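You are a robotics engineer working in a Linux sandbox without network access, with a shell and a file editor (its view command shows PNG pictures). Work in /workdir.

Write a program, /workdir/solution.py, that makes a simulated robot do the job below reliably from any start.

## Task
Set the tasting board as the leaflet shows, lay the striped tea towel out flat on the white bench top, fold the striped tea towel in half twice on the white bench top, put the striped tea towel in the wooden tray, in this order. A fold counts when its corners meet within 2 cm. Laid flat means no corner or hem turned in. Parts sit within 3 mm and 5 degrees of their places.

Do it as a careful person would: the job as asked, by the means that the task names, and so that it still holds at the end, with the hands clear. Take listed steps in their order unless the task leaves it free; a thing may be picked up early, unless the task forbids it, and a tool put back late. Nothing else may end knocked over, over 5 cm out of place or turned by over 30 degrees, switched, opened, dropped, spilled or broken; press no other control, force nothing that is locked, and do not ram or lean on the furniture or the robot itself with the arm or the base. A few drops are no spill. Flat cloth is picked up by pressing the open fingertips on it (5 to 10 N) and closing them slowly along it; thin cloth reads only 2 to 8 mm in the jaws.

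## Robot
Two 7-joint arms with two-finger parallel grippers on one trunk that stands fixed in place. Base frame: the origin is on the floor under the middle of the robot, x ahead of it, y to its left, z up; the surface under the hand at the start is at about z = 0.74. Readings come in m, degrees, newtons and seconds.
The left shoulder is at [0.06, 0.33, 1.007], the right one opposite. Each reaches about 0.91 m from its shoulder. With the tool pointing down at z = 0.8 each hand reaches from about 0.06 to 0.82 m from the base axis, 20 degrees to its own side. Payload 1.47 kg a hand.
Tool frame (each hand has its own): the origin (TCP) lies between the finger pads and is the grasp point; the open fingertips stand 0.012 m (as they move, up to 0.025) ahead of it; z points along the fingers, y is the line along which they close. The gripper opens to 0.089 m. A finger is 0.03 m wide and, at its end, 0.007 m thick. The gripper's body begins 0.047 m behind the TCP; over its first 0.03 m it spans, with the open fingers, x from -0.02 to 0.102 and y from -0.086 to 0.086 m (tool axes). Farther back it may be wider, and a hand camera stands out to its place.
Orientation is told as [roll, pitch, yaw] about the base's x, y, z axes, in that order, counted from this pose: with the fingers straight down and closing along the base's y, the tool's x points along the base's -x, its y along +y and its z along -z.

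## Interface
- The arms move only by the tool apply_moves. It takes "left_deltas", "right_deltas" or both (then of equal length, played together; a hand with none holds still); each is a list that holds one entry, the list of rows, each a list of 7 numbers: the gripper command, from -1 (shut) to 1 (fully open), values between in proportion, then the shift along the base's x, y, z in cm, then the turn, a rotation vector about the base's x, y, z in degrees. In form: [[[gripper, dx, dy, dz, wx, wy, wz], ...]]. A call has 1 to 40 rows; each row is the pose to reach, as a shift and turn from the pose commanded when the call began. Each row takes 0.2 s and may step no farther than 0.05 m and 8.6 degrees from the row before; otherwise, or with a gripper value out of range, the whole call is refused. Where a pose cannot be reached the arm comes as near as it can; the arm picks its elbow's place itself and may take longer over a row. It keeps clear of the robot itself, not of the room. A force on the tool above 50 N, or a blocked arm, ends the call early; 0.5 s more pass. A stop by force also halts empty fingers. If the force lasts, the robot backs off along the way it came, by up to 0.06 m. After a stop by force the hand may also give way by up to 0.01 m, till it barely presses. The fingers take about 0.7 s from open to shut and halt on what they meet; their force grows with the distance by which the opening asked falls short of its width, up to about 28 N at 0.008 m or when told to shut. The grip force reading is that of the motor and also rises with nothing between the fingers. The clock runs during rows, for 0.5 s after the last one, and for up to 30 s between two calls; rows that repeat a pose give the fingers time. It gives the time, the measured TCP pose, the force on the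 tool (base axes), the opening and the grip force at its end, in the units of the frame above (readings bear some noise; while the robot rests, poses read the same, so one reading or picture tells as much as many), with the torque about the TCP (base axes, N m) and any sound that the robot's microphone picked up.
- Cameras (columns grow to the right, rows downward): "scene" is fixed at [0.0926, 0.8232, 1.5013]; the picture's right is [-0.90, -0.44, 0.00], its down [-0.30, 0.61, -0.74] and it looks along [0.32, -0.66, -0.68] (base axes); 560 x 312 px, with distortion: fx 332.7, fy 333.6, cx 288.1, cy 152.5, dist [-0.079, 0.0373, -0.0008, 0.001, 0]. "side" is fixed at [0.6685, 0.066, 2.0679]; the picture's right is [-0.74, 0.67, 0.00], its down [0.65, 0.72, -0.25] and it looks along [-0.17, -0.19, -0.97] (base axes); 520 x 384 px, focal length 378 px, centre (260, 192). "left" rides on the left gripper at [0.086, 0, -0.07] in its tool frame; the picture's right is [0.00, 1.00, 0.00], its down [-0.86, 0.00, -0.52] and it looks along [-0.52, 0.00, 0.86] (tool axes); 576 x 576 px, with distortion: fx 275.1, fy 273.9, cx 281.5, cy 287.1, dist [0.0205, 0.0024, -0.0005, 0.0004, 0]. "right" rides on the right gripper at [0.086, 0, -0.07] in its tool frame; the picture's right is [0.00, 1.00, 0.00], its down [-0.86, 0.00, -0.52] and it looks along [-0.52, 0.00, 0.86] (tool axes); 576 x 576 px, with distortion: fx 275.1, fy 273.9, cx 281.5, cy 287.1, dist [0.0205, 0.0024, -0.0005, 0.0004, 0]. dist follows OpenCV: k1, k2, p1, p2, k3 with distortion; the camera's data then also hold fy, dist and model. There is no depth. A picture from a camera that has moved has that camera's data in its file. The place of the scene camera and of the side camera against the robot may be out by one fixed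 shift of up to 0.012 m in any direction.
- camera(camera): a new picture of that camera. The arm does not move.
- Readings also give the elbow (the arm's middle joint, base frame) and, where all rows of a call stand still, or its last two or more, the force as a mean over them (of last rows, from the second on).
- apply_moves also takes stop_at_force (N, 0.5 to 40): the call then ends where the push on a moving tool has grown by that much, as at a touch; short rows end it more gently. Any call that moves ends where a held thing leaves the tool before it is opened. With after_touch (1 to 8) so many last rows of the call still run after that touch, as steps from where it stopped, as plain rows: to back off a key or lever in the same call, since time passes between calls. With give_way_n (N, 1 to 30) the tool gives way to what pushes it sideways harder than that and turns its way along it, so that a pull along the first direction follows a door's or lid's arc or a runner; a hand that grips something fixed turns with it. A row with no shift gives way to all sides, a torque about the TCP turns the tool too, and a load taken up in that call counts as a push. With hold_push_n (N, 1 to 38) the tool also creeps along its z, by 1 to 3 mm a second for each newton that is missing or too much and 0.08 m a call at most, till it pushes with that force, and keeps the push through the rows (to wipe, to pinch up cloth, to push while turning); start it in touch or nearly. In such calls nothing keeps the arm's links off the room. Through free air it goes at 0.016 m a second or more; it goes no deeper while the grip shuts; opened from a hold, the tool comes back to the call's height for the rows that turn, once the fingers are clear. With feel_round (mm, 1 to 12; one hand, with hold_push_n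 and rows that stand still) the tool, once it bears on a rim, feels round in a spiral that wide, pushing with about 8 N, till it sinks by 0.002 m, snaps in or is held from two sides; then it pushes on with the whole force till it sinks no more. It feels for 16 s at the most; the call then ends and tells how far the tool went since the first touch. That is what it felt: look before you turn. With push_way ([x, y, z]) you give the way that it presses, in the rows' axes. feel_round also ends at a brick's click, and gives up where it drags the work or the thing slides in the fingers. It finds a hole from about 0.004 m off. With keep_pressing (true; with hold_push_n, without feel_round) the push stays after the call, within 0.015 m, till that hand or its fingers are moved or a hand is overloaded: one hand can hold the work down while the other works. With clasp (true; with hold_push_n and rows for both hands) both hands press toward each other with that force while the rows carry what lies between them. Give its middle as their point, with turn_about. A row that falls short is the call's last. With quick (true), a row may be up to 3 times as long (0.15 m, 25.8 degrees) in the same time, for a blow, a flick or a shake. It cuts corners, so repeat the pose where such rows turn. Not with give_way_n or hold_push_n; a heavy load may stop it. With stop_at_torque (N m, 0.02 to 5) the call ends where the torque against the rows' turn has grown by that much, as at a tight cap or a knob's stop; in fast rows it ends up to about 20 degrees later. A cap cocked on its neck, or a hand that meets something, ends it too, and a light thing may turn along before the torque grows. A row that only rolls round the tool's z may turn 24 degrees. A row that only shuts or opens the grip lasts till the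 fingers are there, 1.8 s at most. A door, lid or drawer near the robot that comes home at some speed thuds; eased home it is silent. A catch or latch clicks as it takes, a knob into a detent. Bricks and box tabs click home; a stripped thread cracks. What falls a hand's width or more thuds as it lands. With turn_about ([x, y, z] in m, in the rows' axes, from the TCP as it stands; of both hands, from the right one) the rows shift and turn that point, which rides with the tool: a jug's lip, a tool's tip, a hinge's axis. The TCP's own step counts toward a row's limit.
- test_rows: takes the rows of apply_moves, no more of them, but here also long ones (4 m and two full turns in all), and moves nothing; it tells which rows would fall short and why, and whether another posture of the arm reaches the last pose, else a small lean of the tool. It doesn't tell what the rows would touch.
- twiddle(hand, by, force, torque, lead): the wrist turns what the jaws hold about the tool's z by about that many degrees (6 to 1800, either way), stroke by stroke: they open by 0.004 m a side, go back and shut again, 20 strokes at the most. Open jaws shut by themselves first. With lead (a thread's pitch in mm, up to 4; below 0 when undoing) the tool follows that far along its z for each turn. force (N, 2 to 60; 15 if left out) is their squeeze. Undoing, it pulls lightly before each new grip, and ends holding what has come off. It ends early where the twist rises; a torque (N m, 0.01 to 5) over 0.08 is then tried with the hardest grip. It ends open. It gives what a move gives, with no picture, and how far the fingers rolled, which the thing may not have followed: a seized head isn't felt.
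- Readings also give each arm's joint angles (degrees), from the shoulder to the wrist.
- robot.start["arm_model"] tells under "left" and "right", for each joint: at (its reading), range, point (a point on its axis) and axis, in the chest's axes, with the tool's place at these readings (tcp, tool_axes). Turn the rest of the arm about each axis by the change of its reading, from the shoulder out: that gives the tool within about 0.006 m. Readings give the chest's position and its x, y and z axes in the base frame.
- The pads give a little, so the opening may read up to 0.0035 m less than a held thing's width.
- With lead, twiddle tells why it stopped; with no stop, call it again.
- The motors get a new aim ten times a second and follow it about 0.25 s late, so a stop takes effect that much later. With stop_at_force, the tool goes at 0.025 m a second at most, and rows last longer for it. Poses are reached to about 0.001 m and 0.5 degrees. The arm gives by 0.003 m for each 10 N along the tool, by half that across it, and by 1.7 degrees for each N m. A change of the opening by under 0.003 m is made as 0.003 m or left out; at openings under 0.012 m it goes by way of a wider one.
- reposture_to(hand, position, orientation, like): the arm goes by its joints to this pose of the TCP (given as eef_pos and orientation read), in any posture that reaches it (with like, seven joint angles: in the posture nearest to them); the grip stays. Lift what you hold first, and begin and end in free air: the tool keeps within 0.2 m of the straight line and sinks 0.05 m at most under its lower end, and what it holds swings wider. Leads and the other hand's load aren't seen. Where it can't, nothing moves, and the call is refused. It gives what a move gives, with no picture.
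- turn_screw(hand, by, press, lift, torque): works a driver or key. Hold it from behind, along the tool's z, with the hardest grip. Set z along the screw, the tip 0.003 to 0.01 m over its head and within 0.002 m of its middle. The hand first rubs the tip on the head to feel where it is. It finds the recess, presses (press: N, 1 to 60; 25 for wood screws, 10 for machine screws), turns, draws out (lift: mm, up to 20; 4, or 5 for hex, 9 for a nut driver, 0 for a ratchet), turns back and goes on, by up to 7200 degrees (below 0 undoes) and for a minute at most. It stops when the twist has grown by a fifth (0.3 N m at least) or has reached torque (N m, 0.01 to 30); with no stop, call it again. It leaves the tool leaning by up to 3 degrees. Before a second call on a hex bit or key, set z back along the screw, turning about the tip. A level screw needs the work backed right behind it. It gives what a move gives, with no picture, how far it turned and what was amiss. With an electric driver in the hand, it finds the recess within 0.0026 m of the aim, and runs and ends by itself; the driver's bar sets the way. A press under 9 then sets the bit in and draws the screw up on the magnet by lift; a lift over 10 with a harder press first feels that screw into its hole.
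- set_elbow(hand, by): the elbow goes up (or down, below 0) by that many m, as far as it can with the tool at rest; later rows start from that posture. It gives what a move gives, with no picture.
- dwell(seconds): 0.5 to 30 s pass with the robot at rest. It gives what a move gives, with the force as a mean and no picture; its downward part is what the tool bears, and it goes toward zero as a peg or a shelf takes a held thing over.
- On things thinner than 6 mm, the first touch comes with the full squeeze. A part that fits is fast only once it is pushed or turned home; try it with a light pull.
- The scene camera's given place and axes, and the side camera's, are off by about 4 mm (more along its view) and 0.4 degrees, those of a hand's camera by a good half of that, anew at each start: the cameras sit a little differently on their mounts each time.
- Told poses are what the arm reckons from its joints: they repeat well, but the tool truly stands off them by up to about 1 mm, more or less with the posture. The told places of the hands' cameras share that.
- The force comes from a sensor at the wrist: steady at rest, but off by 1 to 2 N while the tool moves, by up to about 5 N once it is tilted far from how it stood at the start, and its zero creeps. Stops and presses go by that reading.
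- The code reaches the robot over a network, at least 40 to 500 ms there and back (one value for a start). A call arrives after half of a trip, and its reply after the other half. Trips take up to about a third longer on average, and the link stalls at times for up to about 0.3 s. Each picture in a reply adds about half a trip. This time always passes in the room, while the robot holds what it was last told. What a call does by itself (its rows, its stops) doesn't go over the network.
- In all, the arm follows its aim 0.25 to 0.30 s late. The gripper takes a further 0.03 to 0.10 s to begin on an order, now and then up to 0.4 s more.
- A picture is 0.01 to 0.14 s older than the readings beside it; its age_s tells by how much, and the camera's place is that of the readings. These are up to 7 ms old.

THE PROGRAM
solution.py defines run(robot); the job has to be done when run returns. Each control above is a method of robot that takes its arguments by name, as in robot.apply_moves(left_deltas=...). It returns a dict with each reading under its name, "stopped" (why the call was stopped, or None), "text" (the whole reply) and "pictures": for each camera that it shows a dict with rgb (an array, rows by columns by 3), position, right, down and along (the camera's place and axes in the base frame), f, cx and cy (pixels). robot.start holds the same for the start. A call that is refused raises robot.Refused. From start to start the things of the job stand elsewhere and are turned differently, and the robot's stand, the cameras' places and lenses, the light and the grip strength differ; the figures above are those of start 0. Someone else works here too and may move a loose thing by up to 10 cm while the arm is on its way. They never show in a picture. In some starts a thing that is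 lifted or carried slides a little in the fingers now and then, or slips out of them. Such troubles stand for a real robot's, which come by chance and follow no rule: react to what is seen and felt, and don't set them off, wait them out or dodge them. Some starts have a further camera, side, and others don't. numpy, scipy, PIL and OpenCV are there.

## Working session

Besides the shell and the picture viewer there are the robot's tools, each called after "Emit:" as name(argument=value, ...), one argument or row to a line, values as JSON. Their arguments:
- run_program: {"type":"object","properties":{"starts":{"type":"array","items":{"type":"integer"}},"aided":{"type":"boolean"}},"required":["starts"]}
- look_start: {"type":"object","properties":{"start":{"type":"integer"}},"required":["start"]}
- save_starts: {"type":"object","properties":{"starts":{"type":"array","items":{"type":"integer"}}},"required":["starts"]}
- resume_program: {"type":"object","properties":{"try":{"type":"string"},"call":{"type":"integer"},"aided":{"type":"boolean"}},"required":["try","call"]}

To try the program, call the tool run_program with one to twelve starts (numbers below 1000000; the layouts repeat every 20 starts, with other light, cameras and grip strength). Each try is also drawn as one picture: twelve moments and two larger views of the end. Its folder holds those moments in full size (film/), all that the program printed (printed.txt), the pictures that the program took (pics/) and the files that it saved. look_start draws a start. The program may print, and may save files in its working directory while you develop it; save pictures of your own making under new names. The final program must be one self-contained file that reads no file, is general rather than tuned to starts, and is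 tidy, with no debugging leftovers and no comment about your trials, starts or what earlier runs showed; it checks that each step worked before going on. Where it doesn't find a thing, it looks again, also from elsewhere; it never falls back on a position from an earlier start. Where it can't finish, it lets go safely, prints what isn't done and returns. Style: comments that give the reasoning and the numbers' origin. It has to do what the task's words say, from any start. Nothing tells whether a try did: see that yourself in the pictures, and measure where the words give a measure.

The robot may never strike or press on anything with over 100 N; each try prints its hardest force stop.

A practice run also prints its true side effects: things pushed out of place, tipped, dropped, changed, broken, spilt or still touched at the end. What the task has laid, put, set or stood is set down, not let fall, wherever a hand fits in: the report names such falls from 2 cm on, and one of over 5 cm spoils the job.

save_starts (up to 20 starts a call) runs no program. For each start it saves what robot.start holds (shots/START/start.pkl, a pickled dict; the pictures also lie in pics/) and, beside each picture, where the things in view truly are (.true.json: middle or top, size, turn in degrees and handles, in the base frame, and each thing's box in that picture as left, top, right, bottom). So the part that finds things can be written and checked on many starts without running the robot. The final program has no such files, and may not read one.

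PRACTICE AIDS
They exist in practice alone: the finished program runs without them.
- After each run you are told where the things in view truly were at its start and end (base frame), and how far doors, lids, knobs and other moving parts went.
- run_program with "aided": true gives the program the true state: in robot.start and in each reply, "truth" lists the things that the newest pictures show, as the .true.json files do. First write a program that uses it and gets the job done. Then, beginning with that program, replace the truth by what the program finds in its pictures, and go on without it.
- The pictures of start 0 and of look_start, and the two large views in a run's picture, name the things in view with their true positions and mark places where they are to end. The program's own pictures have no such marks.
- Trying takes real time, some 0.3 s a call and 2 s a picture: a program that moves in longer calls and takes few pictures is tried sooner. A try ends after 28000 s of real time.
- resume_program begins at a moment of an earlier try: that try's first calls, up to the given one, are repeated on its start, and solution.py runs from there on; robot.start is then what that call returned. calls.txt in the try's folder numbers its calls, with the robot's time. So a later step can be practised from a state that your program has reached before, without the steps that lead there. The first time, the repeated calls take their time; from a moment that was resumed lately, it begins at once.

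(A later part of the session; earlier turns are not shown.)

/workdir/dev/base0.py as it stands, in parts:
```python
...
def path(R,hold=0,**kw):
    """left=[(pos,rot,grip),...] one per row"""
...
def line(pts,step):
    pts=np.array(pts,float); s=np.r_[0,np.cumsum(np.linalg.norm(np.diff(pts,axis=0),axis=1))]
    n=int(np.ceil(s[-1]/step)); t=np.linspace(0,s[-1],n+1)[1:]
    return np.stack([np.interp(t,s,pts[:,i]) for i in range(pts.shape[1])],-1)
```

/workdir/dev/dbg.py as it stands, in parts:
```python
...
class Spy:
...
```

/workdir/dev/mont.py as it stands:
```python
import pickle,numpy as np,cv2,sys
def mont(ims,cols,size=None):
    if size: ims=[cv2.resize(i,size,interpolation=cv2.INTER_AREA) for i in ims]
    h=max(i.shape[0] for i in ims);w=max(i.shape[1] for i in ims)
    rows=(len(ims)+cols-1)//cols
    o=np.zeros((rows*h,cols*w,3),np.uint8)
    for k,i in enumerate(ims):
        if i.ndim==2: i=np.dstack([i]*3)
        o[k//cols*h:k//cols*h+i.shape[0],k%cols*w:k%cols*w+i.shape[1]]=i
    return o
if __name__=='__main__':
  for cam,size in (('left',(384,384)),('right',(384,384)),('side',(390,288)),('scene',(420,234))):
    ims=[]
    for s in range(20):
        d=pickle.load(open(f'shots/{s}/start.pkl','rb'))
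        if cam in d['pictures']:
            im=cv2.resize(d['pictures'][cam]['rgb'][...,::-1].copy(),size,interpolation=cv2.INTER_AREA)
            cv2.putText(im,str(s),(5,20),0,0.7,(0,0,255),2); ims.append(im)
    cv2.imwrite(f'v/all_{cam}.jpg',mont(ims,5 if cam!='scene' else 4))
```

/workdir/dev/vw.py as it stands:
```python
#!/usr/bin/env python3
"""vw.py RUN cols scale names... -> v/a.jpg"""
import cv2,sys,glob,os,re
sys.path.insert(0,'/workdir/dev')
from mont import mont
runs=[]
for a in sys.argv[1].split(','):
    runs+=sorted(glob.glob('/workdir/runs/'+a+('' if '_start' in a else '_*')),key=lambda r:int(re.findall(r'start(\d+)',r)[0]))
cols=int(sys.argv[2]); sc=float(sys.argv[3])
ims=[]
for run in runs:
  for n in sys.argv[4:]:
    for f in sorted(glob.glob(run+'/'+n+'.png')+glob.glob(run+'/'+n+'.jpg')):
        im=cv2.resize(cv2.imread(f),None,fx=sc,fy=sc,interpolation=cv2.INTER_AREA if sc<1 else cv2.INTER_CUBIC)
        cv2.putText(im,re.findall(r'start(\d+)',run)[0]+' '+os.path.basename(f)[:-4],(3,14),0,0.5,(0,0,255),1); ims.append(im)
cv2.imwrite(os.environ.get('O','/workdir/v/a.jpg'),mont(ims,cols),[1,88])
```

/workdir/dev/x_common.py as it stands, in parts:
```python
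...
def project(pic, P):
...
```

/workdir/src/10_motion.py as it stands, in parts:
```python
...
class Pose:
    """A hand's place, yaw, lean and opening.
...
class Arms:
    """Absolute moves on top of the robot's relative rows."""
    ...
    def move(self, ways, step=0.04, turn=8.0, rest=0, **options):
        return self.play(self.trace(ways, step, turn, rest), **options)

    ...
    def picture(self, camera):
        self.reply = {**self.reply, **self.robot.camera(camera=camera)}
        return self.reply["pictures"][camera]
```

```bash
cd /workdir; dev/vw.py 005 5 0.75 'o?'; cut -c1-330 runs/005_start14/log.txt | head -70
```

```text
  #1 0.9s/1 apply  l n1 [0.4356, 0.1562, 1.0644] [0.0, 0.0, 0.0] F[0.0, 0.0, 0.07] g0.0888/0.0 J[40, -13, -13, 114, -3, 78, -152] r n1 [0.4298, -0.171, 1.0746] [0.0, -0.1, 0.0] F[-0.01, 0.0, 0.01] g0.0888/0.0 J[84, -25, -48, 113, -18, 83, -139] 
        T [[0.448, -0.13, 0.741], [0.516, -0.167, 0.741], [0.669, -0.044, 0.741], [0.539, -0.015, 0.742]] 0.23 0.807
  #2 8.6s/4 apply  l n34 [0.3602, 0.2503, 0.9993] [0.1, -0.1, -110.3] F[0.1, 0.2, 0.1] g0.0888/0.1 J[-5, -34, 16, 141, 9, 72, 75] r n34 [0.4658, -0.1497, 1.0704] [0.0, -0.1, 0.0] F[-0.1, 0.0, -0.1] g0.0888/0.1 J[88, -13, -57, 107, -11, 80, -146] 
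        T [[0.448, -0.13, 0.741], [0.516, -0.167, 0.741], [0.669, -0.044, 0.741], [0.539, -0.015, 0.742]] 0.23 0.807
  #3 camera right
  #4 11.2s/7 apply  r n7 [0.4518, -0.1433, 0.8601] [0.0, 0.0, 0.0] F[0.4, 0.1, 0.1] g0.07/0.0 J[90, 5, -64, 133, 6, 44, -159] 
        T [[0.448, -0.13, 0.741], [0.516, -0.167, 0.741], [0.669, -0.044, 0.741], [0.539, -0.015, 0.742]] 0.23 0.807
  #5 12.8s/8 apply  r n4 [0.4517, -0.1439, 0.7693] [-0.1, 0.0, 0.0] F[0.1, -0.1, 0.0] g0.07/0.0 J[69, 20, -42, 135, 25, 32, -173] 
        T [[0.45, -0.13, 0.741], [0.516, -0.167, 0.741], [0.669, -0.044, 0.741], [0.539, -0.015, 0.742]] 0.23 0.807
  #6 19.2s/27 apply  r n4 [0.4523, -0.1431, 0.7709] [0.0, -0.1, 0.0] F[-0.37, -0.05, 2.46] g0.0073/10.5 J[69, 19, -42, 135, 25, 32, -173] 
        T [[0.46, -0.137, 0.742], [0.511, -0.171, 0.741], [0.669, -0.044, 0.741], [0.538, -0.015, 0.742]] 0.21 0.81
  #7 22.7s/43 apply  r n13 [0.3256, -0.1501, 1.1295] [-0.1, -0.1, 0.0] F[-0.25, 0.05, -0.04] g0.0064/7.8 J[71, -33, -24, 116, -13, 93, -130] 
        T [[0.324, -0.146, 1.089], [0.369, -0.18, 1.091], [0.36, -0.172, 0.825], [0.337, -0.104, 0.907]] 0.08 1.162
  #8 27.5s/62 apply  r n19 [0.6957, -0.1597, 0.7846] [-0.1, 0.0, 0.0] F[-0.1, -0.1, 0.1] g0.0064/8.2 J[27, 50, -18, 74, 16, 57, -173] 
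        T [[0.695, -0.159, 0.751], [0.73, -0.194, 0.757], [0.482, -0.203, 0.741], [0.588, -0.049, 0.741]] 0.28 0.816
  #9 29.3s/66 apply  r n3 [0.6965, -0.1598, 0.7851] [0.0, -0.1, 0.0] F[-0.04, -0.06, 0.03] g0.0599/0.1 J[27, 50, -18, 74, 16, 57, -173] 
        T [[0.687, -0.136, 0.755], [0.73, -0.194, 0.758], [0.482, -0.203, 0.741], [0.588, -0.049, 0.741]] 0.29 0.807
  #10 30.9s/70 apply  l n4 [0.3603, 0.2502, 0.9994] [0.1, -0.1, -110.3] F[0.0, 0.0, 0.1] g0.0888/0.1 J[-5, -34, 16, 141, 9, 72, 75] r n4 [0.6962, -0.1598, 0.8808] [0.0, -0.1, 0.0] F[0.0, 0.1, -0.1] g0.0599/0.0 J[26, 43, -18, 70, 13, 68, -171] 
        T [[0.687, -0.136, 0.754], [0.729, -0.194, 0.757], [0.482, -0.203, 0.741], [0.588, -0.049, 0.741]] 0.29 0.806
  #11 33.7s/72 apply  l n10 [0.3602, 0.2502, 0.9994] [0.1, -0.1, -110.3] F[0.1, 0.0, 0.2] g0.0888/0.0 J[-4, -34, 16, 141, 9, 72, 75] r n10 [0.4659, -0.1502, 1.0701] [-0.1, -0.1, 0.0] F[0.2, -0.1, -0.3] g0.0888/0.0 J[42, -7, -17, 107, -2, 79, -154] 
        T [[0.687, -0.136, 0.754], [0.729, -0.194, 0.757], [0.482, -0.203, 0.741], [0.588, -0.049, 0.741]] 0.29 0.806
  #12 camera right
  #13 42.9s/80 apply  l n39 [0.5977, -0.0666, 0.8598] [0.1, -0.1, -118.2] F[0.2, 0.2, 0.0] g0.0501/0.0 J[20, 48, 25, 67, -20, 68, 108] r n39 [0.515, -0.222, 0.8598] [0.0, -0.1, 61.6] F[0.0, -0.3, -0.1] g0.0501/0.1 J[34, 8, -21, 126, 4, 45, 128] 
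        T [[0.687, -0.136, 0.754], [0.729, -0.194, 0.757], [0.482, -0.203, 0.741], [0.588, -0.049, 0.741]] 0.29 0.806
  #14 44.6s/82 apply  l n4 [0.5981, -0.0668, 0.775] [0.0, -0.1, -118.2] F[0.0, 0.1, 0.0] g0.0501/0.0 J[21, 54, 22, 70, -21, 59, 108] r n4 [0.5149, -0.2216, 0.775] [0.1, -0.1, 61.7] F[0.1, -0.2, 0.0] g0.0501/0.1 J[32, 19, -18, 128, 11, 33, 123] 
        T [[0.687, -0.136, 0.754], [0.729, -0.194, 0.757], [0.481, -0.202, 0.741], [0.588, -0.049, 0.741]] 0.29 0.806
  #15 46.0s/85 apply  l n3 [0.5978, -0.0663, 0.7652] [0.0, -0.1, -118.2] F[0.3, 0.1, 0.3] g0.0501/0.0 J[20, 55, 24, 70, -23, 58, 109] r n3 [0.5157, -0.2218, 0.7652] [0.0, -0.1, 61.7] F[0.0, -0.2, 0.6] g0.0501/0.6 J[31, 20, -17, 128, 12, 31, 122] 
        T [[0.687, -0.136, 0.754], [0.729, -0.194, 0.757], [0.481, -0.202, 0.741], [0.589, -0.048, 0.741]] 0.29 0.806
  #16 55.5s/113 apply {'hold_push_n': 6} l n12 [0.6001, -0.0682, 0.7667] [0.4, -0.1, -118.4] F[0.85, 0.08, 5.99] g0.0056/3.5 J[21, 56, 24, 70, -23, 58, 109] r n12 [0.5166, -0.2213, 0.7674] [-0.3, -0.3, 61.8] F[-0.24, -0.22, 6.12] g0.0084/14.5 J[31, 20, -18, 128, 12, 31, 122] 
        T [[0.673, -0.134, 0.751], [0.715, -0.191, 0.762], [0.504, -0.211, 0.741], [0.604, -0.056, 0.741]] 0.27 0.801
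  #17 57.2s/118 apply  l n4 [0.5979, -0.0666, 0.8252] [0.1, -0.1, -118.1] F[0.3, 0.1, -0.2] g0.0025/28.5 J[21, 50, 24, 69, -21, 64, 108] r n4 [0.5152, -0.222, 0.8271] [-0.1, -0.1, 61.9] F[0.6, 0.2, 0.0] g0.0025/28.2 J[33, 12, -20, 128, 6, 40, 126] 
        T [[0.654, -0.137, 0.751], [0.698, -0.192, 0.76], [0.512, -0.209, 0.784], [0.603, -0.055, 0.8]] 0.25 0.817
  #18 61.4s/132 apply  l n17 [0.3364, -0.0622, 1.0902] [0.1, 0.2, -90.3] F[0.12, 0.25, -0.07] g0.0025/27.9 J[23, 0, 31, 96, 0, 83, 144] r n17 [0.334, -0.2387, 1.087] [0.1, 0.4, 89.7] F[-0.25, 0.12, 0.06] g0.0025/28.0 J[38, -37, -13, 129, -8, 88, 118] 
        T [[0.388, -0.039, 0.749], [0.411, -0.245, 0.76], [0.323, -0.23, 1.045], [0.336, -0.05, 1.065]] 0.15 1.079
  #19 63.3s/136 apply {'stop_at_force': 3.0} l n4 [0.3353, -0.047, 1.091] [0.1, -0.1, -90.4] F[0.0, -1.8, -0.2] g0.0025/28.0 J[22, -2, 30, 99, 1, 82, 142] r n4 [0.3345, -0.255, 1.0876] [0.0, 0.0, 89.9] F[0.1, 2.0, 0.1] g0.0025/28.2 J[37, -39, -14, 129, -9, 88, 116] stopped in row 2 (left hand): the force on the tool changed by a
        T [[0.388, -0.039, 0.749], [0.377, -0.274, 0.759], [0.323, -0.246, 1.046], [0.335, -0.035, 1.066]] 0.15 1.08
span 0.208
  #20 64.9s/140 apply  l n4 [0.3366, -0.0499, 1.0891] [-0.4, 0.2, -89.9] F[0.17, 0.06, -0.12] g0.0025/27.8 J[22, -1, 30, 98, 0, 83, 143] r n4 [0.3358, -0.2499, 1.0891] [0.2, 0.5, 90.3] F[0.02, 0.18, -0.15] g0.0025/28.0 J[37, -38, -14, 128, -8, 88, 116] 
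        T [[0.388, -0.039, 0.749], [0.382, -0.271, 0.759], [0.326, -0.241, 1.046], [0.336, -0.037, 1.064]] 0.15 1.078
  #21 camera scene
  #22 70.1s/158 apply  l n20 [0.6666, -0.0503, 0.7745] [9.7, -0.1, -89.8] F[-0.1, -0.2, 0.3] g0.0025/27.6 J[24, 58, 14, 64, -22, 52, 134] r n20 [0.6671, -0.2489, 0.7764] [-10.0, 0.2, 90.3] F[-1.0, 1.4, 4.7] g0.0025/27.9 J[26, 37, -20, 103, 18, 32, 85] 
        T [[0.439, -0.054, 0.743], [0.494, -0.25, 0.743], [0.662, -0.24, 0.741], [0.67, -0.038, 0.75]] 0.45 0.782
  #23 72.3s/163 apply  l n3 [0.6665, -0.0502, 0.7741] [9.6, -0.1, -89.8] F[0.01, 0.22, 0.09] g0.0395/0.0 J[24, 58, 14, 64, -22, 52, 134] r n3 [0.6673, -0.2489, 0.7766] [-10.0, 0.1, 90.3] F[0.04, 0.5, 0.55] g0.0395/0.0 J[26, 37, -20, 103, 18, 32, 85] 
        T [[0.44, -0.054, 0.743], [0.494, -0.251, 0.743], [0.651, -0.244, 0.741], [0.659, -0.04, 0.746]] 0.46 0.782
  #24 74.0s/167 apply  l n4 [0.667, -0.0498, 0.8801] [9.7, -0.1, -89.8] F[0.1, 0.3, -0.1] g0.0395/0.1 J[25, 50, 15, 59, -19, 63, 131] r n4 [0.6658, -0.2498, 0.8788] [-9.6, 0.4, 90.3] F[0.0, 0.7, -0.2] g0.0395/0.1 J[29, 27, -24, 100, 13, 45, 89] 
        T [[0.44, -0.054, 0.743], [0.494, -0.251, 0.743], [0.65, -0.244, 0.741], [0.659, -0.04, 0.746]] 0.46 0.782
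  #25 82.2s/172 apply  l n37 [0.3605, 0.2507, 0.9988] [-0.1, 0.2, -109.8] F[0.2, 0.1, -0.1] g0.0888/0.0 J[3, -33, 9, 141, 5, 71, 80] r n37 [0.466, -0.15, 1.0696] [0.3, 0.2, 0.0] F[0.1, 0.2, 0.0] g0.0888/0.0 J[25, -6, -1, 107, 0, 79, -156] 
        T [[0.44, -0.054, 0.743], [0.494, -0.251, 0.743], [0.65, -0.244, 0.741], [0.659, -0.04, 0.746]] 0.46 0.782
  #26 camera right
  #27 90.1s/178 apply  l n33 [0.4634, -0.0668, 0.8591] [-0.3, 0.4, -74.2] F[0.3, 0.3, 0.0] g0.04/0.0 J[20, 27, 27, 101, -15, 54, 160] r n33 [0.506, -0.2289, 0.8588] [0.4, 0.4, 105.4] F[0.1, 0.1, 0.1] g0.0403/0.0 J[14, 6, -1, 128, 0, 45, 87] 
        T [[0.44, -0.054, 0.743], [0.494, -0.251, 0.743], [0.65, -0.244, 0.741], [0.659, -0.04, 0.746]] 0.46 0.782
  #28 91.7s/180 apply  l n4 [0.4625, -0.067, 0.7742] [-0.4, 0.4, -74.2] F[0.2, 0.2, 0.0] g0.04/0.0 J[22, 36, 25, 104, -20, 44, 163] r n4 [0.5072, -0.2284, 0.7743] [0.4, 0.4, 105.5] F[0.0, 0.2, 0.4] g0.0403/0.1 J[18, 17, -5, 130, 2, 32, 86] 
        T [[0.44, -0.054, 0.743], [0.493, -0.251, 0.741], [0.649, -0.245, 0.741], [0.659, -0.04, 0.746]] 0.46 0.781
  #29 93.1s/183 apply  l n3 [0.4632, -0.0668, 0.767] [-0.3, 0.3, -74.3] F[-0.6, 0.9, 3.9] g0.04/0.8 J[22, 37, 24, 104, -21, 44, 163] r n3 [0.5077, -0.2281, 0.7672] [0.3, 0.3, 105.5] F[-1.0, -0.1, 6.0] g0.0403/0.5 J[18, 18, -4, 130, 2, 31, 85] 
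        T [[0.44, -0.054, 0.741], [0.494, -0.252, 0.741], [0.648, -0.245, 0.742], [0.659, -0.04, 0.746]] 0.46 0.778
  #30 101.9s/203 apply {'hold_push_n': 6} l n12 [0.4637, -0.0682, 0.7674] [-0.1, -0.3, -74.4] F[-0.47, 0.14, 5.99] g0.0031/3.4 J[22, 36, 24, 104, -20, 43, 163] r n12 [0.5083, -0.2289, 0.768] [-0.2, 0.1, 105.4] F[-0.55, -0.13, 6.06] g0.0036/3.0 J[17, 18, -4, 131, 2, 30, 85] 
        T [[0.457, -0.051, 0.741], [0.502, -0.25, 0.741], [0.636, -0.246, 0.744], [0.644, -0.04, 0.746]] 0.42 0.781
  #31 103.5s/208 apply  l n4 [0.4623, -0.0668, 0.8261] [-0.4, 0.1, -74.4] F[0.2, 0.2, -0.3] g0.0025/27.9 J[21, 30, 26, 103, -16, 50, 161] r n4 [0.5062, -0.2288, 0.8268] [0.3, 0.5, 105.3] F[-0.1, 0.3, -0.1] g0.0017/27.8 J[18, 10, -5, 129, 0, 40, 87] 
        T [[0.463, -0.051, 0.747], [0.496, -0.252, 0.741], [0.622, -0.242, 0.747], [0.626, -0.039, 0.747]] 0.39 0.815
  #32 107.3s/217 apply  l n15 [0.3353, -0.0637, 1.0858] [-0.3, 0.5, -90.1] F[0.08, 0.18, -0.1] g0.0025/28.4 J[20, 1, 34, 96, 0, 83, 145] r n15 [0.3342, -0.2339, 1.0867] [0.7, 0.3, 89.9] F[-0.2, 0.23, -0.07] g0.0017/28.0 J[19, -35, 0, 128, 0, 87, 109] 
        T [[0.338, -0.066, 0.932], [0.316, -0.191, 0.904], [0.338, -0.287, 0.811], [0.347, -0.066, 0.837]] 0.12 1.075
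  #33 108.7s/220 apply {'stop_at_force': 3.0} l n4 [0.3344, -0.0607, 1.0858] [-0.3, 0.4, -90.1] F[0.1, -1.4, -0.2] g0.0025/28.2 J[20, 0, 34, 97, 0, 83, 144] r n4 [0.3345, -0.2369, 1.0865] [0.6, 0.3, 89.9] F[0.0, 1.9, -0.2] g0.0017/27.8 J[18, -35, 0, 129, 0, 87, 108] stopped in row 1 (right hand): the force on the tool changed by
        T [[0.337, -0.06, 0.93], [0.316, -0.195, 0.901], [0.337, -0.283, 0.81], [0.354, -0.067, 0.839]] 0.13 1.075
span 0.1762
  #34 110.3s/223 apply  l n4 [0.3364, -0.0659, 1.0896] [0.1, 0.2, -90.1] F[0.08, 0.2, -0.21] g0.0025/27.8 J[20, 1, 34, 95, -1, 83, 145] r n4 [0.3358, -0.235, 1.0898] [0.0, 0.0, 90.0] F[-0.07, 0.46, -0.2] g0.0017/28.1 J[18, -36, 0, 128, 0, 87, 108] 
        T [[0.339, -0.064, 0.935], [0.318, -0.194, 0.905], [0.338, -0.285, 0.814], [0.352, -0.068, 0.841]] 0.12 1.079
  #35 camera scene
  #36 115.5s/237 apply  l n20 [0.6664, -0.0655, 0.7747] [10.1, 0.1, -90.1] F[0.2, 0.3, 0.4] g0.0025/28.0 J[24, 60, 18, 60, -26, 54, 136] r n20 [0.6664, -0.2349, 0.7756] [-10.1, 0.1, 90.2] F[-0.2, 0.3, 1.0] g0.0017/28.2 J[11, 35, -2, 103, 0, 30, 99] 
        T [[0.54, -0.049, 0.741], [0.512, -0.199, 0.743], [0.454, -0.286, 0.744], [0.479, -0.075, 0.741]] 0.4 0.785
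  #37 117.3s/240 apply  l n3 [0.6665, -0.0654, 0.7751] [10.1, 0.2, -90.1] F[0.12, 0.22, 0.03] g0.0395/0.1 J[24, 60, 18, 60, -26, 54, 136] r n3 [0.6657, -0.2349, 0.7751] [-10.1, 0.1, 90.2] F[0.19, 0.52, 0.28] g0.0395/0.1 J[11, 35, -2, 103, 0, 30, 99] 
```

View /workdir/v/a.jpg

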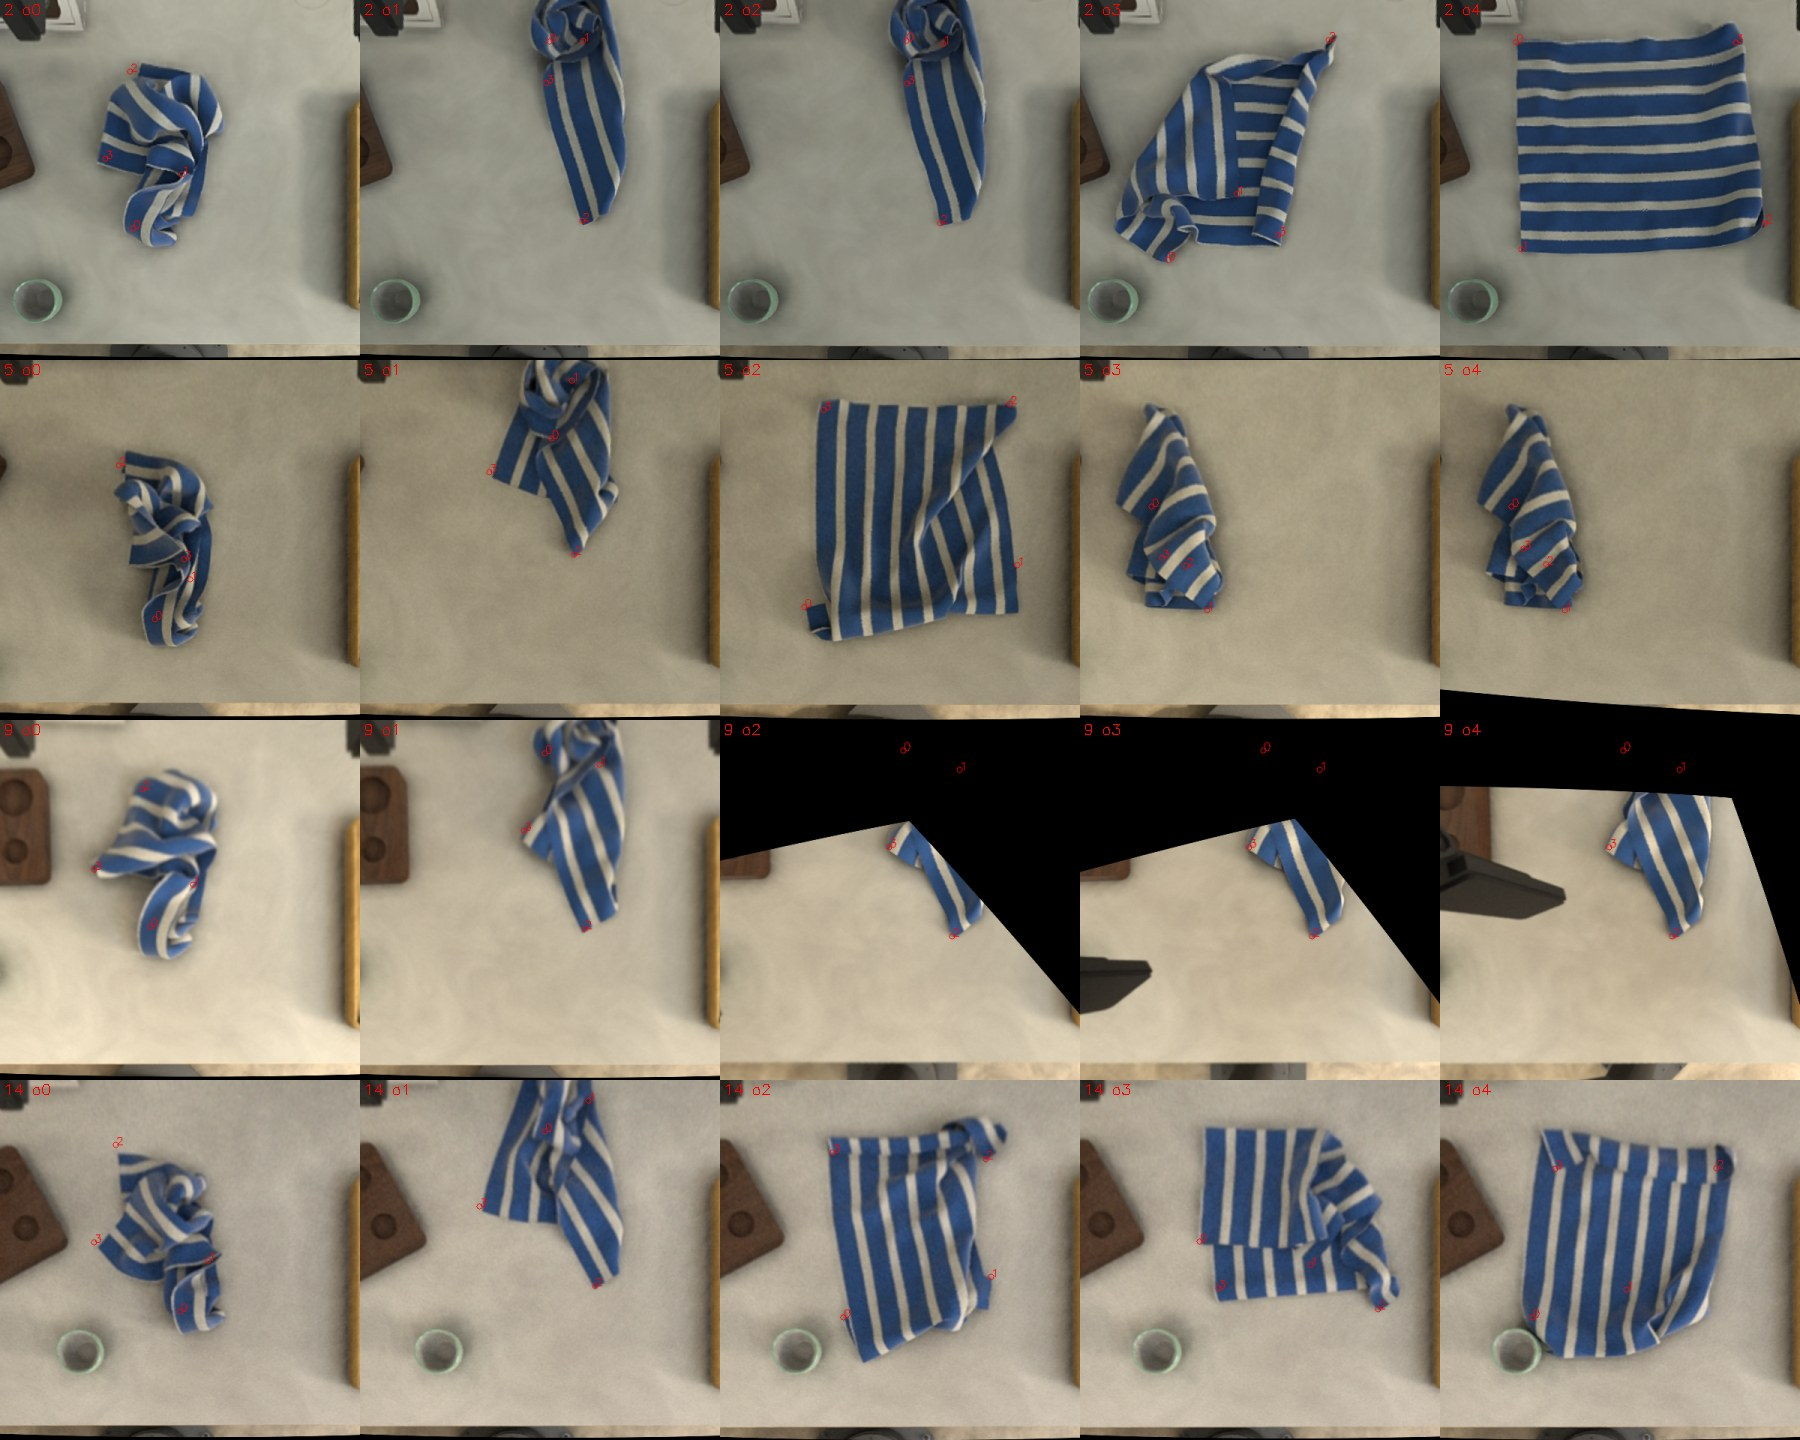

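```bash
cd /workdir; for s in 2 5 9; do echo == $s; grep -v '^        T' runs/005_start$s/log.txt | grep -B1 -E 'stopped|short' | grep -v stop_at_force | sed -E 's/J\[[^]]*\]//g' | cut -c1-420 | head -9; done; dev/vw.py 005_start9 4 0.8 'film/0[2-5]*' 'pics/0[23]*scene'
```

```text
== 2
  #12 camera right
  #13 37.1s/65 apply  l n40 [0.4606, -0.0526, 0.865] [-15.3, -12.2, 13.8] F[-0.2, 2.4, -0.6] g0.0471/0.5  r n40 [0.4227, -0.1606, 0.8826] [-15.1, -16.8, 179.4] F[-0.5, -0.6, -0.7] g0.0495/0.0  stops so far: 1, the hardest at 51 N stopped in row 36 (left hand): the force on the tool passed its limit at 51 N (the readings are from after the stop) (hand on the other arm); the commanded pose is now the measured one 
  #14 39.4s/68 apply  l n8 [0.4621, -0.1021, 0.774] [-2.6, -23.6, -24.1] F[-1.4, 2.1, -1.1] g0.0495/0.1  r n8 [0.4291, -0.1733, 0.7826] [-2.5, -25.4, 149.8] F[0.6, -1.4, 1.3] g0.0477/0.0  stops so far: 2, the hardest at 51 N stopped in row 8 (right hand): the force on the tool passed its limit at 50 N (the readings are from after the stop) (hand on the other arm); the commanded pose is now the measured one 
  #15 41.5s/72 apply  l n8 [0.4641, -0.1066, 0.7693] [-0.8, -24.0, -27.2] F[0.6, 4.1, 0.2] g0.0495/0.1  r n8 [0.4312, -0.1744, 0.7761] [-4.0, -25.2, 149.2] F[0.1, -3.0, 1.6] g0.0432/0.2  stops so far: 3, the hardest at 59 N stopped in row 8 (right hand): the force on the tool passed its limit at 59 N (the readings are from after the stop) (hand on the other arm); the commanded pose is now the measured one 
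  #16 50.9s/94 apply {'hold_push_n': 6} l n12 [0.4635, -0.1111, 0.7689] [-0.8, -24.3, -27.9] F[-2.49, -0.72, 5.42] g0.0/22.3  r n12 [0.4285, -0.1705, 0.7708] [-3.2, -25.0, 148.7] F[1.34, 1.37, 5.65] g0.0/8.3  stops so far: 3, the hardest at 59 N 
  #17 52.2s/96 apply  l n4 [0.4646, -0.1075, 0.8116] [-0.5, -24.1, -27.8] F[-0.5, 0.9, 0.0] g0.0/22.8  r n4 [0.4264, -0.1717, 0.8123] [-2.8, -25.1, 148.5] F[0.1, 0.1, -0.1] g0.0/8.6  stops so far: 3, the hardest at 59 N stopped in row 3 (right hand): the held thing left the tool; the commanded pose is now the measured one 
--
  #32 103.5s/164 apply  l n4 [0.5805, -0.1113, 0.824] [0.1, -1.4, -166.6] F[0.3, -0.1, -0.2] g0.0024/27.5  r n4 [0.4309, -0.1464, 0.8268] [0.0, -1.6, 13.3] F[-0.1, 0.1, 0.1] g0.0021/27.8  stops so far: 3, the hardest at 59 N 
  #33 108.7s/179 apply  l n40 [0.429, -0.0607, 0.981] [-5.2, -1.2, -119.9] F[3.9, -1.1, -0.3] g0.0024/28.1  r n40 [0.3323, -0.1499, 0.9774] [7.5, 4.1, -137.3] F[-4.4, 0.3, 0.7] g0.0021/28.1  stops so far: 4, the hardest at 63 N stopped in row 23 (left hand): the force on the tool passed its limit at 63 N (the readings are from after the stop) (hand on the other arm); the commanded pose is now the measured one 
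== 5
  #9 24.5s/54 apply  r n3 [0.7459, -0.1093, 0.7854] [0.0, -0.1, 0.1] F[-0.25, 0.07, -0.16] g0.0603/0.0  
  #10 25.9s/58 apply  l n4 [0.3598, 0.25, 1.0] [0.0, 0.2, -110.3] F[0.2, 0.1, 0.1] g0.0888/0.0  r n4 [0.7439, -0.1107, 0.8537] [0.0, -0.2, 0.1] F[0.1, 0.1, -0.2] g0.0603/0.1  right hand out of reach, approached as far as the arm can: row 3 (row 3: the arm is stretched; short by 0.011 m and 0.0 degrees) 
--
  #19 56.9s/114 apply  l n17 [0.386, -0.0203, 1.0895] [-0.3, -0.1, -90.1] F[-0.09, 0.12, -0.16] g0.003/22.0  r n17 [0.3842, -0.1795, 1.086] [0.1, -0.1, 89.9] F[-0.36, 0.02, -0.17] g0.0022/24.1  
--
  #43 123.0s/215 apply  l n4 [0.521, 0.0046, 0.7738] [2.5, -24.2, -155.9] F[-21.7, 36.7, 5.3] g0.0411/0.0  r n4 [0.5067, -0.0262, 0.7784] [3.4, -25.1, 22.5] F[20.8, -33.9, 6.9] g0.0411/0.2  
  #44 124.0s/219 apply  l n3 [0.5258, 0.0066, 0.774] [4.2, -23.4, -156.5] F[2.9, 1.9, 2.8] g0.0411/0.0  r n3 [0.504, -0.0245, 0.7766] [4.0, -25.0, 22.3] F[-2.6, -1.6, -0.4] g0.0422/0.3  stops so far: 1, the hardest at 58 N stopped in row 3 (left hand): the force on the tool passed its limit at 58 N (the readings are from after the stop) (hand on the other arm); the commanded pose is now the measured one 
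  #45 131.1s/245 apply {'hold_push_n': 6} l n12 [0.5268, 0.0073, 0.7746] [2.1, -24.1, -155.4] F[6.27, 2.62, 3.54] g0.0263/0.1  r n12 [0.5093, -0.0273, 0.7707] [2.9, -25.4, 22.7] F[-6.62, -2.07, 2.23] g0.0307/0.1  stops so far: 1, the hardest at 58 N stopped in row 5 (right hand): the held thing left the tool; the commanded pose is now the measured one 
  #46 132.7s/250 apply  l n4 [0.5266, 0.0068, 0.8294] [2.1, -24.1, -155.4] F[1.7, -0.3, -1.1] g0.0/19.3  r n4 [0.5073, -0.025, 0.8295] [3.2, -25.4, 22.8] F[-1.7, 0.3, 1.2] g0.0/19.7  stops so far: 1, the hardest at 58 N stopped in row 4 (right hand): the held thing left the tool; the commanded pose is now the measured one 
== 9
  #18 62.9s/122 apply  l n4 [0.5428, -0.1939, 0.8266] [0.1, -24.7, -37.8] F[1.3, 6.2, 0.5] g0.008/27.9  r n4 [0.5653, -0.2211, 0.8266] [0.1, -24.9, 142.0] F[-0.7, -6.0, -0.6] g0.0084/27.5  
  #19 64.1s/125 apply  l n40 [0.541, -0.1938, 0.8297] [-1.2, -24.8, -35.9] F[0.5, 1.6, 0.3] g0.008/27.8  r n40 [0.5635, -0.221, 0.8295] [0.0, -24.9, 142.2] F[-0.1, -1.5, 0.0] g0.0084/27.8  stopped in row 1 (right hand): the held thing left the tool; the commanded pose is now the measured one 
span 0.03536
  #21 71.0s/134 apply  l n40 [0.4019, -0.1928, 0.9907] [-5.8, 15.6, 131.9] F[-3.1, -1.2, 1.3] g0.0/22.8  r n40 [0.4678, -0.1836, 0.9964] [9.6, -10.9, 113.1] F[1.4, -2.7, -0.7] g0.0/23.2  stops so far: 1, the hardest at 52 N stopped in row 27 (left hand): the force on the tool passed its limit at 52 N (the readings are from after the stop) (hand on the other arm); the commanded pose is now the measured one 
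  #22 camera scene
  #23 74.5s/139 apply  l n38 [0.3639, -0.2025, 1.0178] [0.7, 15.6, 169.0] F[-1.8, -1.4, 0.3] g0.0/22.9  r n38 [0.4451, -0.162, 1.0185] [11.0, -3.1, 106.9] F[2.0, -0.7, 0.1] g0.0/22.5  stops so far: 2, the hardest at 57 N stopped in row 8 (left hand): the force on the tool passed its limit at 57 N (the readings are from after the stop) (hand on the other arm); the commanded pose is now the measured one 
--
  #25 77.0s/141 apply  l n1 [0.3658, -0.2011, 1.017] [2.0, 14.9, 170.0] F[0.31, 0.06, 0.08] g0.04/0.0  r n1 [0.4438, -0.1584, 1.0188] [9.7, -3.8, 107.1] F[0.24, -0.05, 0.02] g0.04/0.1  stops so far: 2, the hardest at 57 N 
  #26 78.5s/142 apply  l n36 [0.3613, -0.1784, 1.0248] [-1.2, 12.3, 169.9] F[0.2, -0.6, 1.5] g0.0888/0.3  r n36 [0.4349, -0.1348, 1.0239] [9.3, -1.3, 128.6] F[0.2, 0.2, 0.7] g0.0888/0.0  stops so far: 3, the hardest at 60 N stopped in row 5 (right hand): the force on the tool passed its limit at 60 N (the readings are from after the stop) (hand on the other arm); the commanded pose is now the measured one 
```

View /workdir/v/a.jpg

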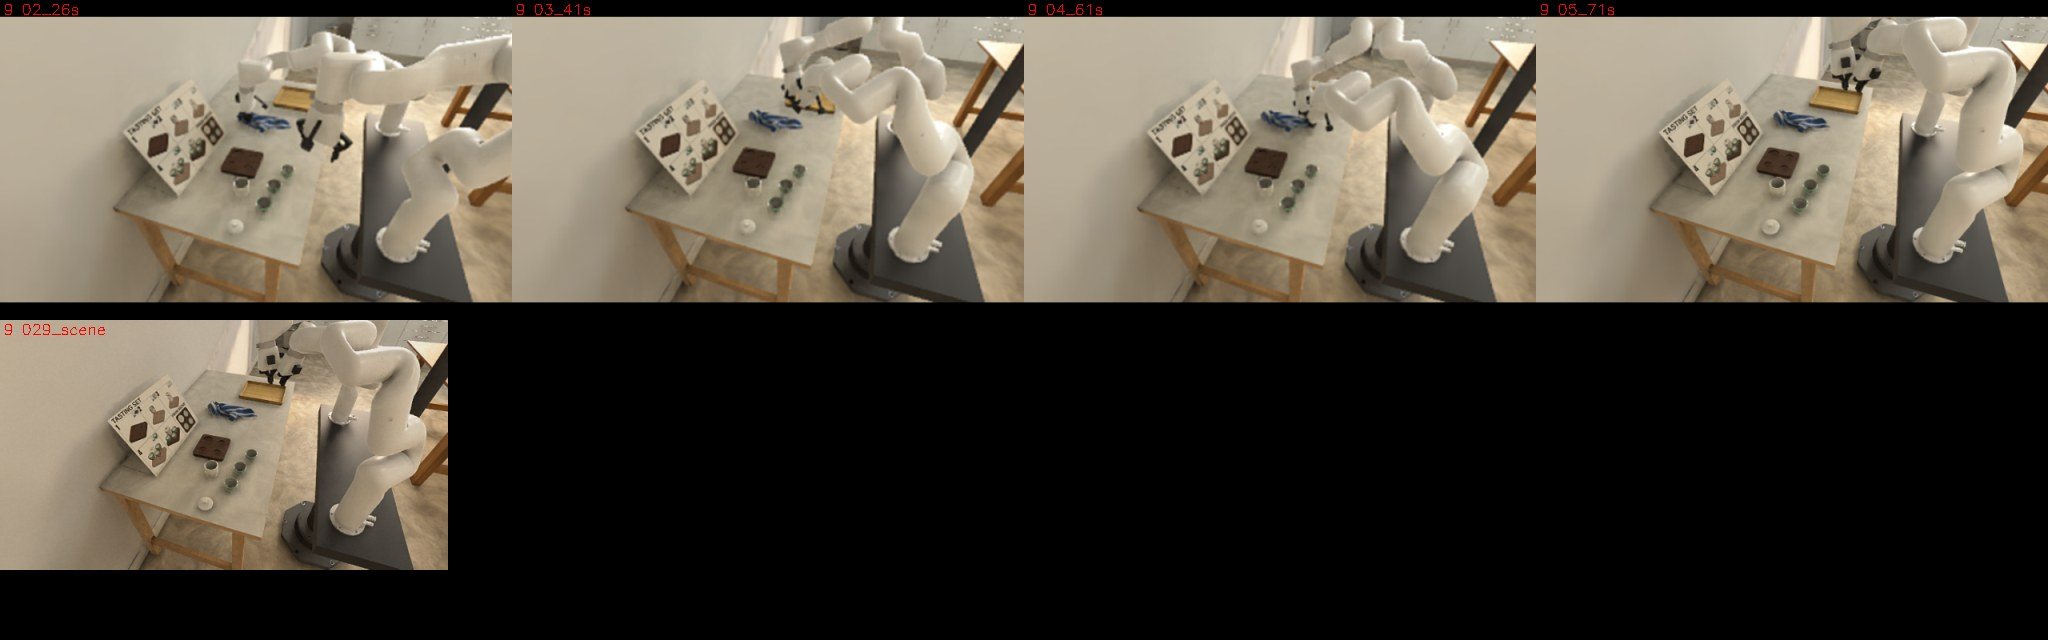

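```bash
cd /workdir; cat > dev/x2.py <<'E'
def run(robot):
    A=Arms(Spy(robot))
    A.move({'left':Pose([0.42,0.22],1.12,180)})
    A.move({'left':Pose([0.42,0.12],1.0,270,(0,-75))})
    for yaw in (360,270,180,90):
        A.move({'right':Pose([0.42,-0.25],0.92,yaw,gap=0.089 if yaw!=180 else 0)},rest=1)
        A.picture('left')
E
cat src/10_motion.py dev/dbg.py dev/x_common.py dev/x2.py > solution.py
```

```text
(no output)
```

Emit:
run_program(
  starts=[6],
)

```text
start 6: the program ran to its end; ended at 23 s after 10 calls; force stops 0; side effects: none; picture: runs/006_start6/film.png
truly, at the start (base frame, m): tasting board middle [0.634, 0.154, 0.749], turned 50.0 degrees; brewing cup middle [0.446, -0.022, 0.768], turned 6.0 degrees; china lid middle [0.618, 0.401, 0.754], turned 2.0 degrees; tasting bowl middle [0.476, 0.177, 0.759], turned 9.0 degrees; tasting bowl middle [0.706, 0.322, 0.759], turned -54.0 degrees; tasting bowl middle [0.446, 0.303, 0.759], turned 150.0 degrees; striped tea towel middle [0.633, -0.08, 0.758], its own corners [[0.541, -0.088, 0.741], [0.595, -0.142, 0.743], [0.726, -0.004, 0.741], [0.605, 0.005, 0.741]], 25% lying open; white bench top top [0.696, -0.11, 0.74], turned -90.0 degrees; towel tray top [0.536, -0.47, 0.745], turned -90.0 degrees; wooden tray middle [0.536, -0.47, 0.752], turned -90.0 degrees
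truly, at the end (base frame, m): tasting board middle [0.634, 0.154, 0.749], turned 50.0 degrees; brewing cup middle [0.446, -0.022, 0.768], turned 6.0 degrees; china lid middle [0.618, 0.401, 0.754], turned 2.0 degrees; tasting bowl middle [0.476, 0.177, 0.759], turned 9.0 degrees; tasting bowl middle [0.706, 0.322, 0.759], turned -54.0 degrees; tasting bowl middle [0.446, 0.303, 0.759], turned 150.0 degrees; striped tea towel middle [0.633, -0.08, 0.758], its own corners [[0.541, -0.088, 0.741], [0.595, -0.142, 0.743], [0.726, -0.004, 0.741], [0.605, 0.005, 0.741]], 25% lying open; white bench top top [0.696, -0.11, 0.74], turned -90.0 degrees; towel tray top [0.536, -0.47, 0.745], turned -90.0 degrees; wooden tray middle [0.536, -0.47, 0.752], turned -90.0 degrees
```

```bash
cd /workdir; cut -c1-250 runs/006_start6/log.txt | head -4; ls runs/006_start6/pics; cat > dev/ld.py <<'E'
import pickle,glob,json,cv2,numpy as np,os,re
def load_run(run):
    """list of (n,cam,pic,meta) in order"""
    out=[]
    pk=sorted(glob.glob(run+'/c[0-9]*_*.pkl'),key=lambda f:int(re.findall(r'/c(\d+)_',f)[0]))
    pics=sorted([f for f in glob.glob(run+'/pics/*.png') if not os.path.basename(f).startswith('000_')],key=lambda f:int(os.path.basename(f).split('_')[0]))
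    J=[(f,json.load(open(f[:-4]+'.json'))) for f in pics]; j=0
    for f in pk:
        d=pickle.load(open(f,'rb')); cam=f[:-4].split('_')[-1]; p=d['pic']
        while j<len(J) and not (J[j][0].endswith(cam+'.png') and np.allclose(J[j][1]['position'],p['position'],atol=2e-4)): j+=1
        if j==len(J): break
        p['rgb']=cv2.imread(J[j][0])[...,::-1].copy(); j+=1
        out.append((int(re.findall(r'/c(\d+)_',f)[0]),cam,p,d))
    return out
E
python3 - <<'E'
import sys; sys.path.insert(0,'/workdir/dev')
from ld import *; from mont import mont
exec(open('/workdir/dev/x_common.py').read().split('def blue')[0])
ims=[]
for n,cam,p,d in load_run('/workdir/runs/006_start6'):
    c=np.array(d['r']['right_eef_pos'])
    Z,Xx=np.meshgrid(np.arange(0.38,-0.05,-0.0008),np.arange(0.2,-0.2,-0.0008),indexing='ij')
    uv=project(p,np.stack([c[0]+Xx,c[1]+0*Xx,c[2]+Z],-1)).astype(np.float32)
    o=cv2.remap(p['rgb'],uv[...,0],uv[...,1],1)[...,::-1].copy()
    for k in range(0,500,125//2): pass
    for x in np.arange(-0.2,0.21,0.05): cv2.line(o,(int((0.2-x)/0.0008),0),(int((0.2-x)/0.0008),600),(0,0,255) if abs(x)<1e-6 else (255,200,0),1)
    for z in np.arange(0,0.38,0.05): cv2.line(o,(0,int((0.38-z)/0.0008)),(600,int((0.38-z)/0.0008)),(0,0,255) if abs(z)<1e-6 else (255,200,0),1)
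    ims.append(o); print(p['position'],c)
cv2.imwrite('/workdir/v/a.jpg',mont(ims,4))
E
```

```text
  #1 5.4s/4 apply  l n24 [0.4199, 0.2201, 1.1197] [-0.2, 0.1, -179.7] F[0.2, 0.0, -0.1] g0.0889/0.1 J[12, -18, 3, 110, 1, 87, 16] 
  #2 10.5s/8 apply  l n22 [0.42, 0.1202, 0.9998] [-0.3, -74.9, -89.6] F[-0.1, 0.7, -0.4] g0.0889/0.0 J[10, -8, -12, 143, 76, 79, 45] 
  #3 12.1s/9 apply  r n5 [0.4203, -0.2503, 0.9201] [0.0, 0.0, -0.1] F[0.0, 0.0, 0.3] g0.0889/0.0 J[65, -25, -50, 140, -22, 58, -149] 
  #4 camera left
000_left.json
000_left.png
000_right.json
000_right.png
000_scene.json
000_scene.png
000_side.json
000_side.png
006_left.json
006_left.png
009_left.json
009_left.png
011_left.json
011_left.png
014_left.json
014_left.pngTraceback (most recent call last):
  File "<stdin>", line 6, in <module>
KeyError: 'right_eef_pos'
```

View /workdir/v/a.jpg

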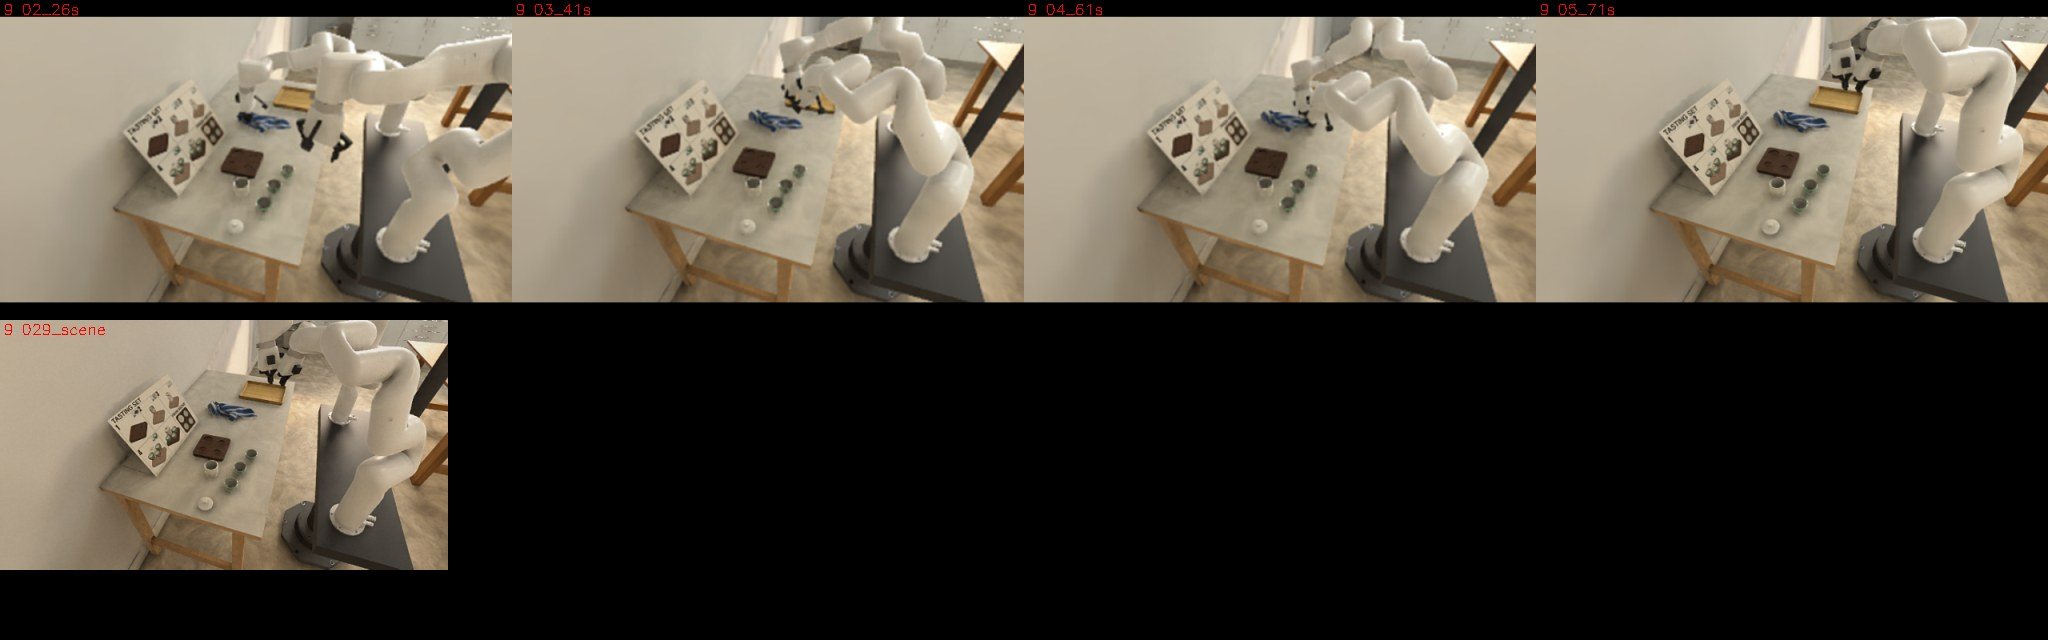

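```bash
cd /workdir; python3 - <<'E'
import sys; sys.path.insert(0,'/workdir/dev')
from ld import *; from mont import mont
exec(open('/workdir/dev/x_common.py').read().split('def blue')[0])
ims=[]
for n,cam,p,d in load_run('/workdir/runs/006_start6'):
    c=np.array([0.42,-0.25,0.92])
    Z,Xx=np.meshgrid(np.arange(0.38,-0.05,-0.0008),np.arange(0.2,-0.2,-0.0008),indexing='ij')
    uv=project(p,np.stack([c[0]+Xx,c[1]+0*Xx,c[2]+Z],-1)).astype(np.float32)
    o=cv2.remap(p['rgb'],uv[...,0],uv[...,1],1)[...,::-1].copy()
    for x in np.arange(-0.2,0.21,0.05): cv2.line(o,(int((0.2-x)/0.0008),0),(int((0.2-x)/0.0008),600),(0,0,255) if abs(x)<1e-6 else (255,200,0),1)
    for z in np.arange(0,0.38,0.05): cv2.line(o,(0,int((0.38-z)/0.0008)),(600,int((0.38-z)/0.0008)),(0,0,255) if abs(z)<1e-6 else (255,200,0),1)
    ims.append(o); print(p['position'],c,d['r'])
cv2.imwrite('/workdir/v/a.jpg',mont(ims,4))
E
```

```text
[0.4192 0.2108 0.9358] [ 0.42 -0.25  0.92] {'stopped': None, 'taken': ''}
[0.4192 0.2108 0.9358] [ 0.42 -0.25  0.92] {'stopped': None, 'taken': ''}
[0.4192 0.2109 0.9358] [ 0.42 -0.25  0.92] {'stopped': None, 'taken': ''}
[0.4192 0.2108 0.9358] [ 0.42 -0.25  0.92] {'stopped': None, 'taken': ''}
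```

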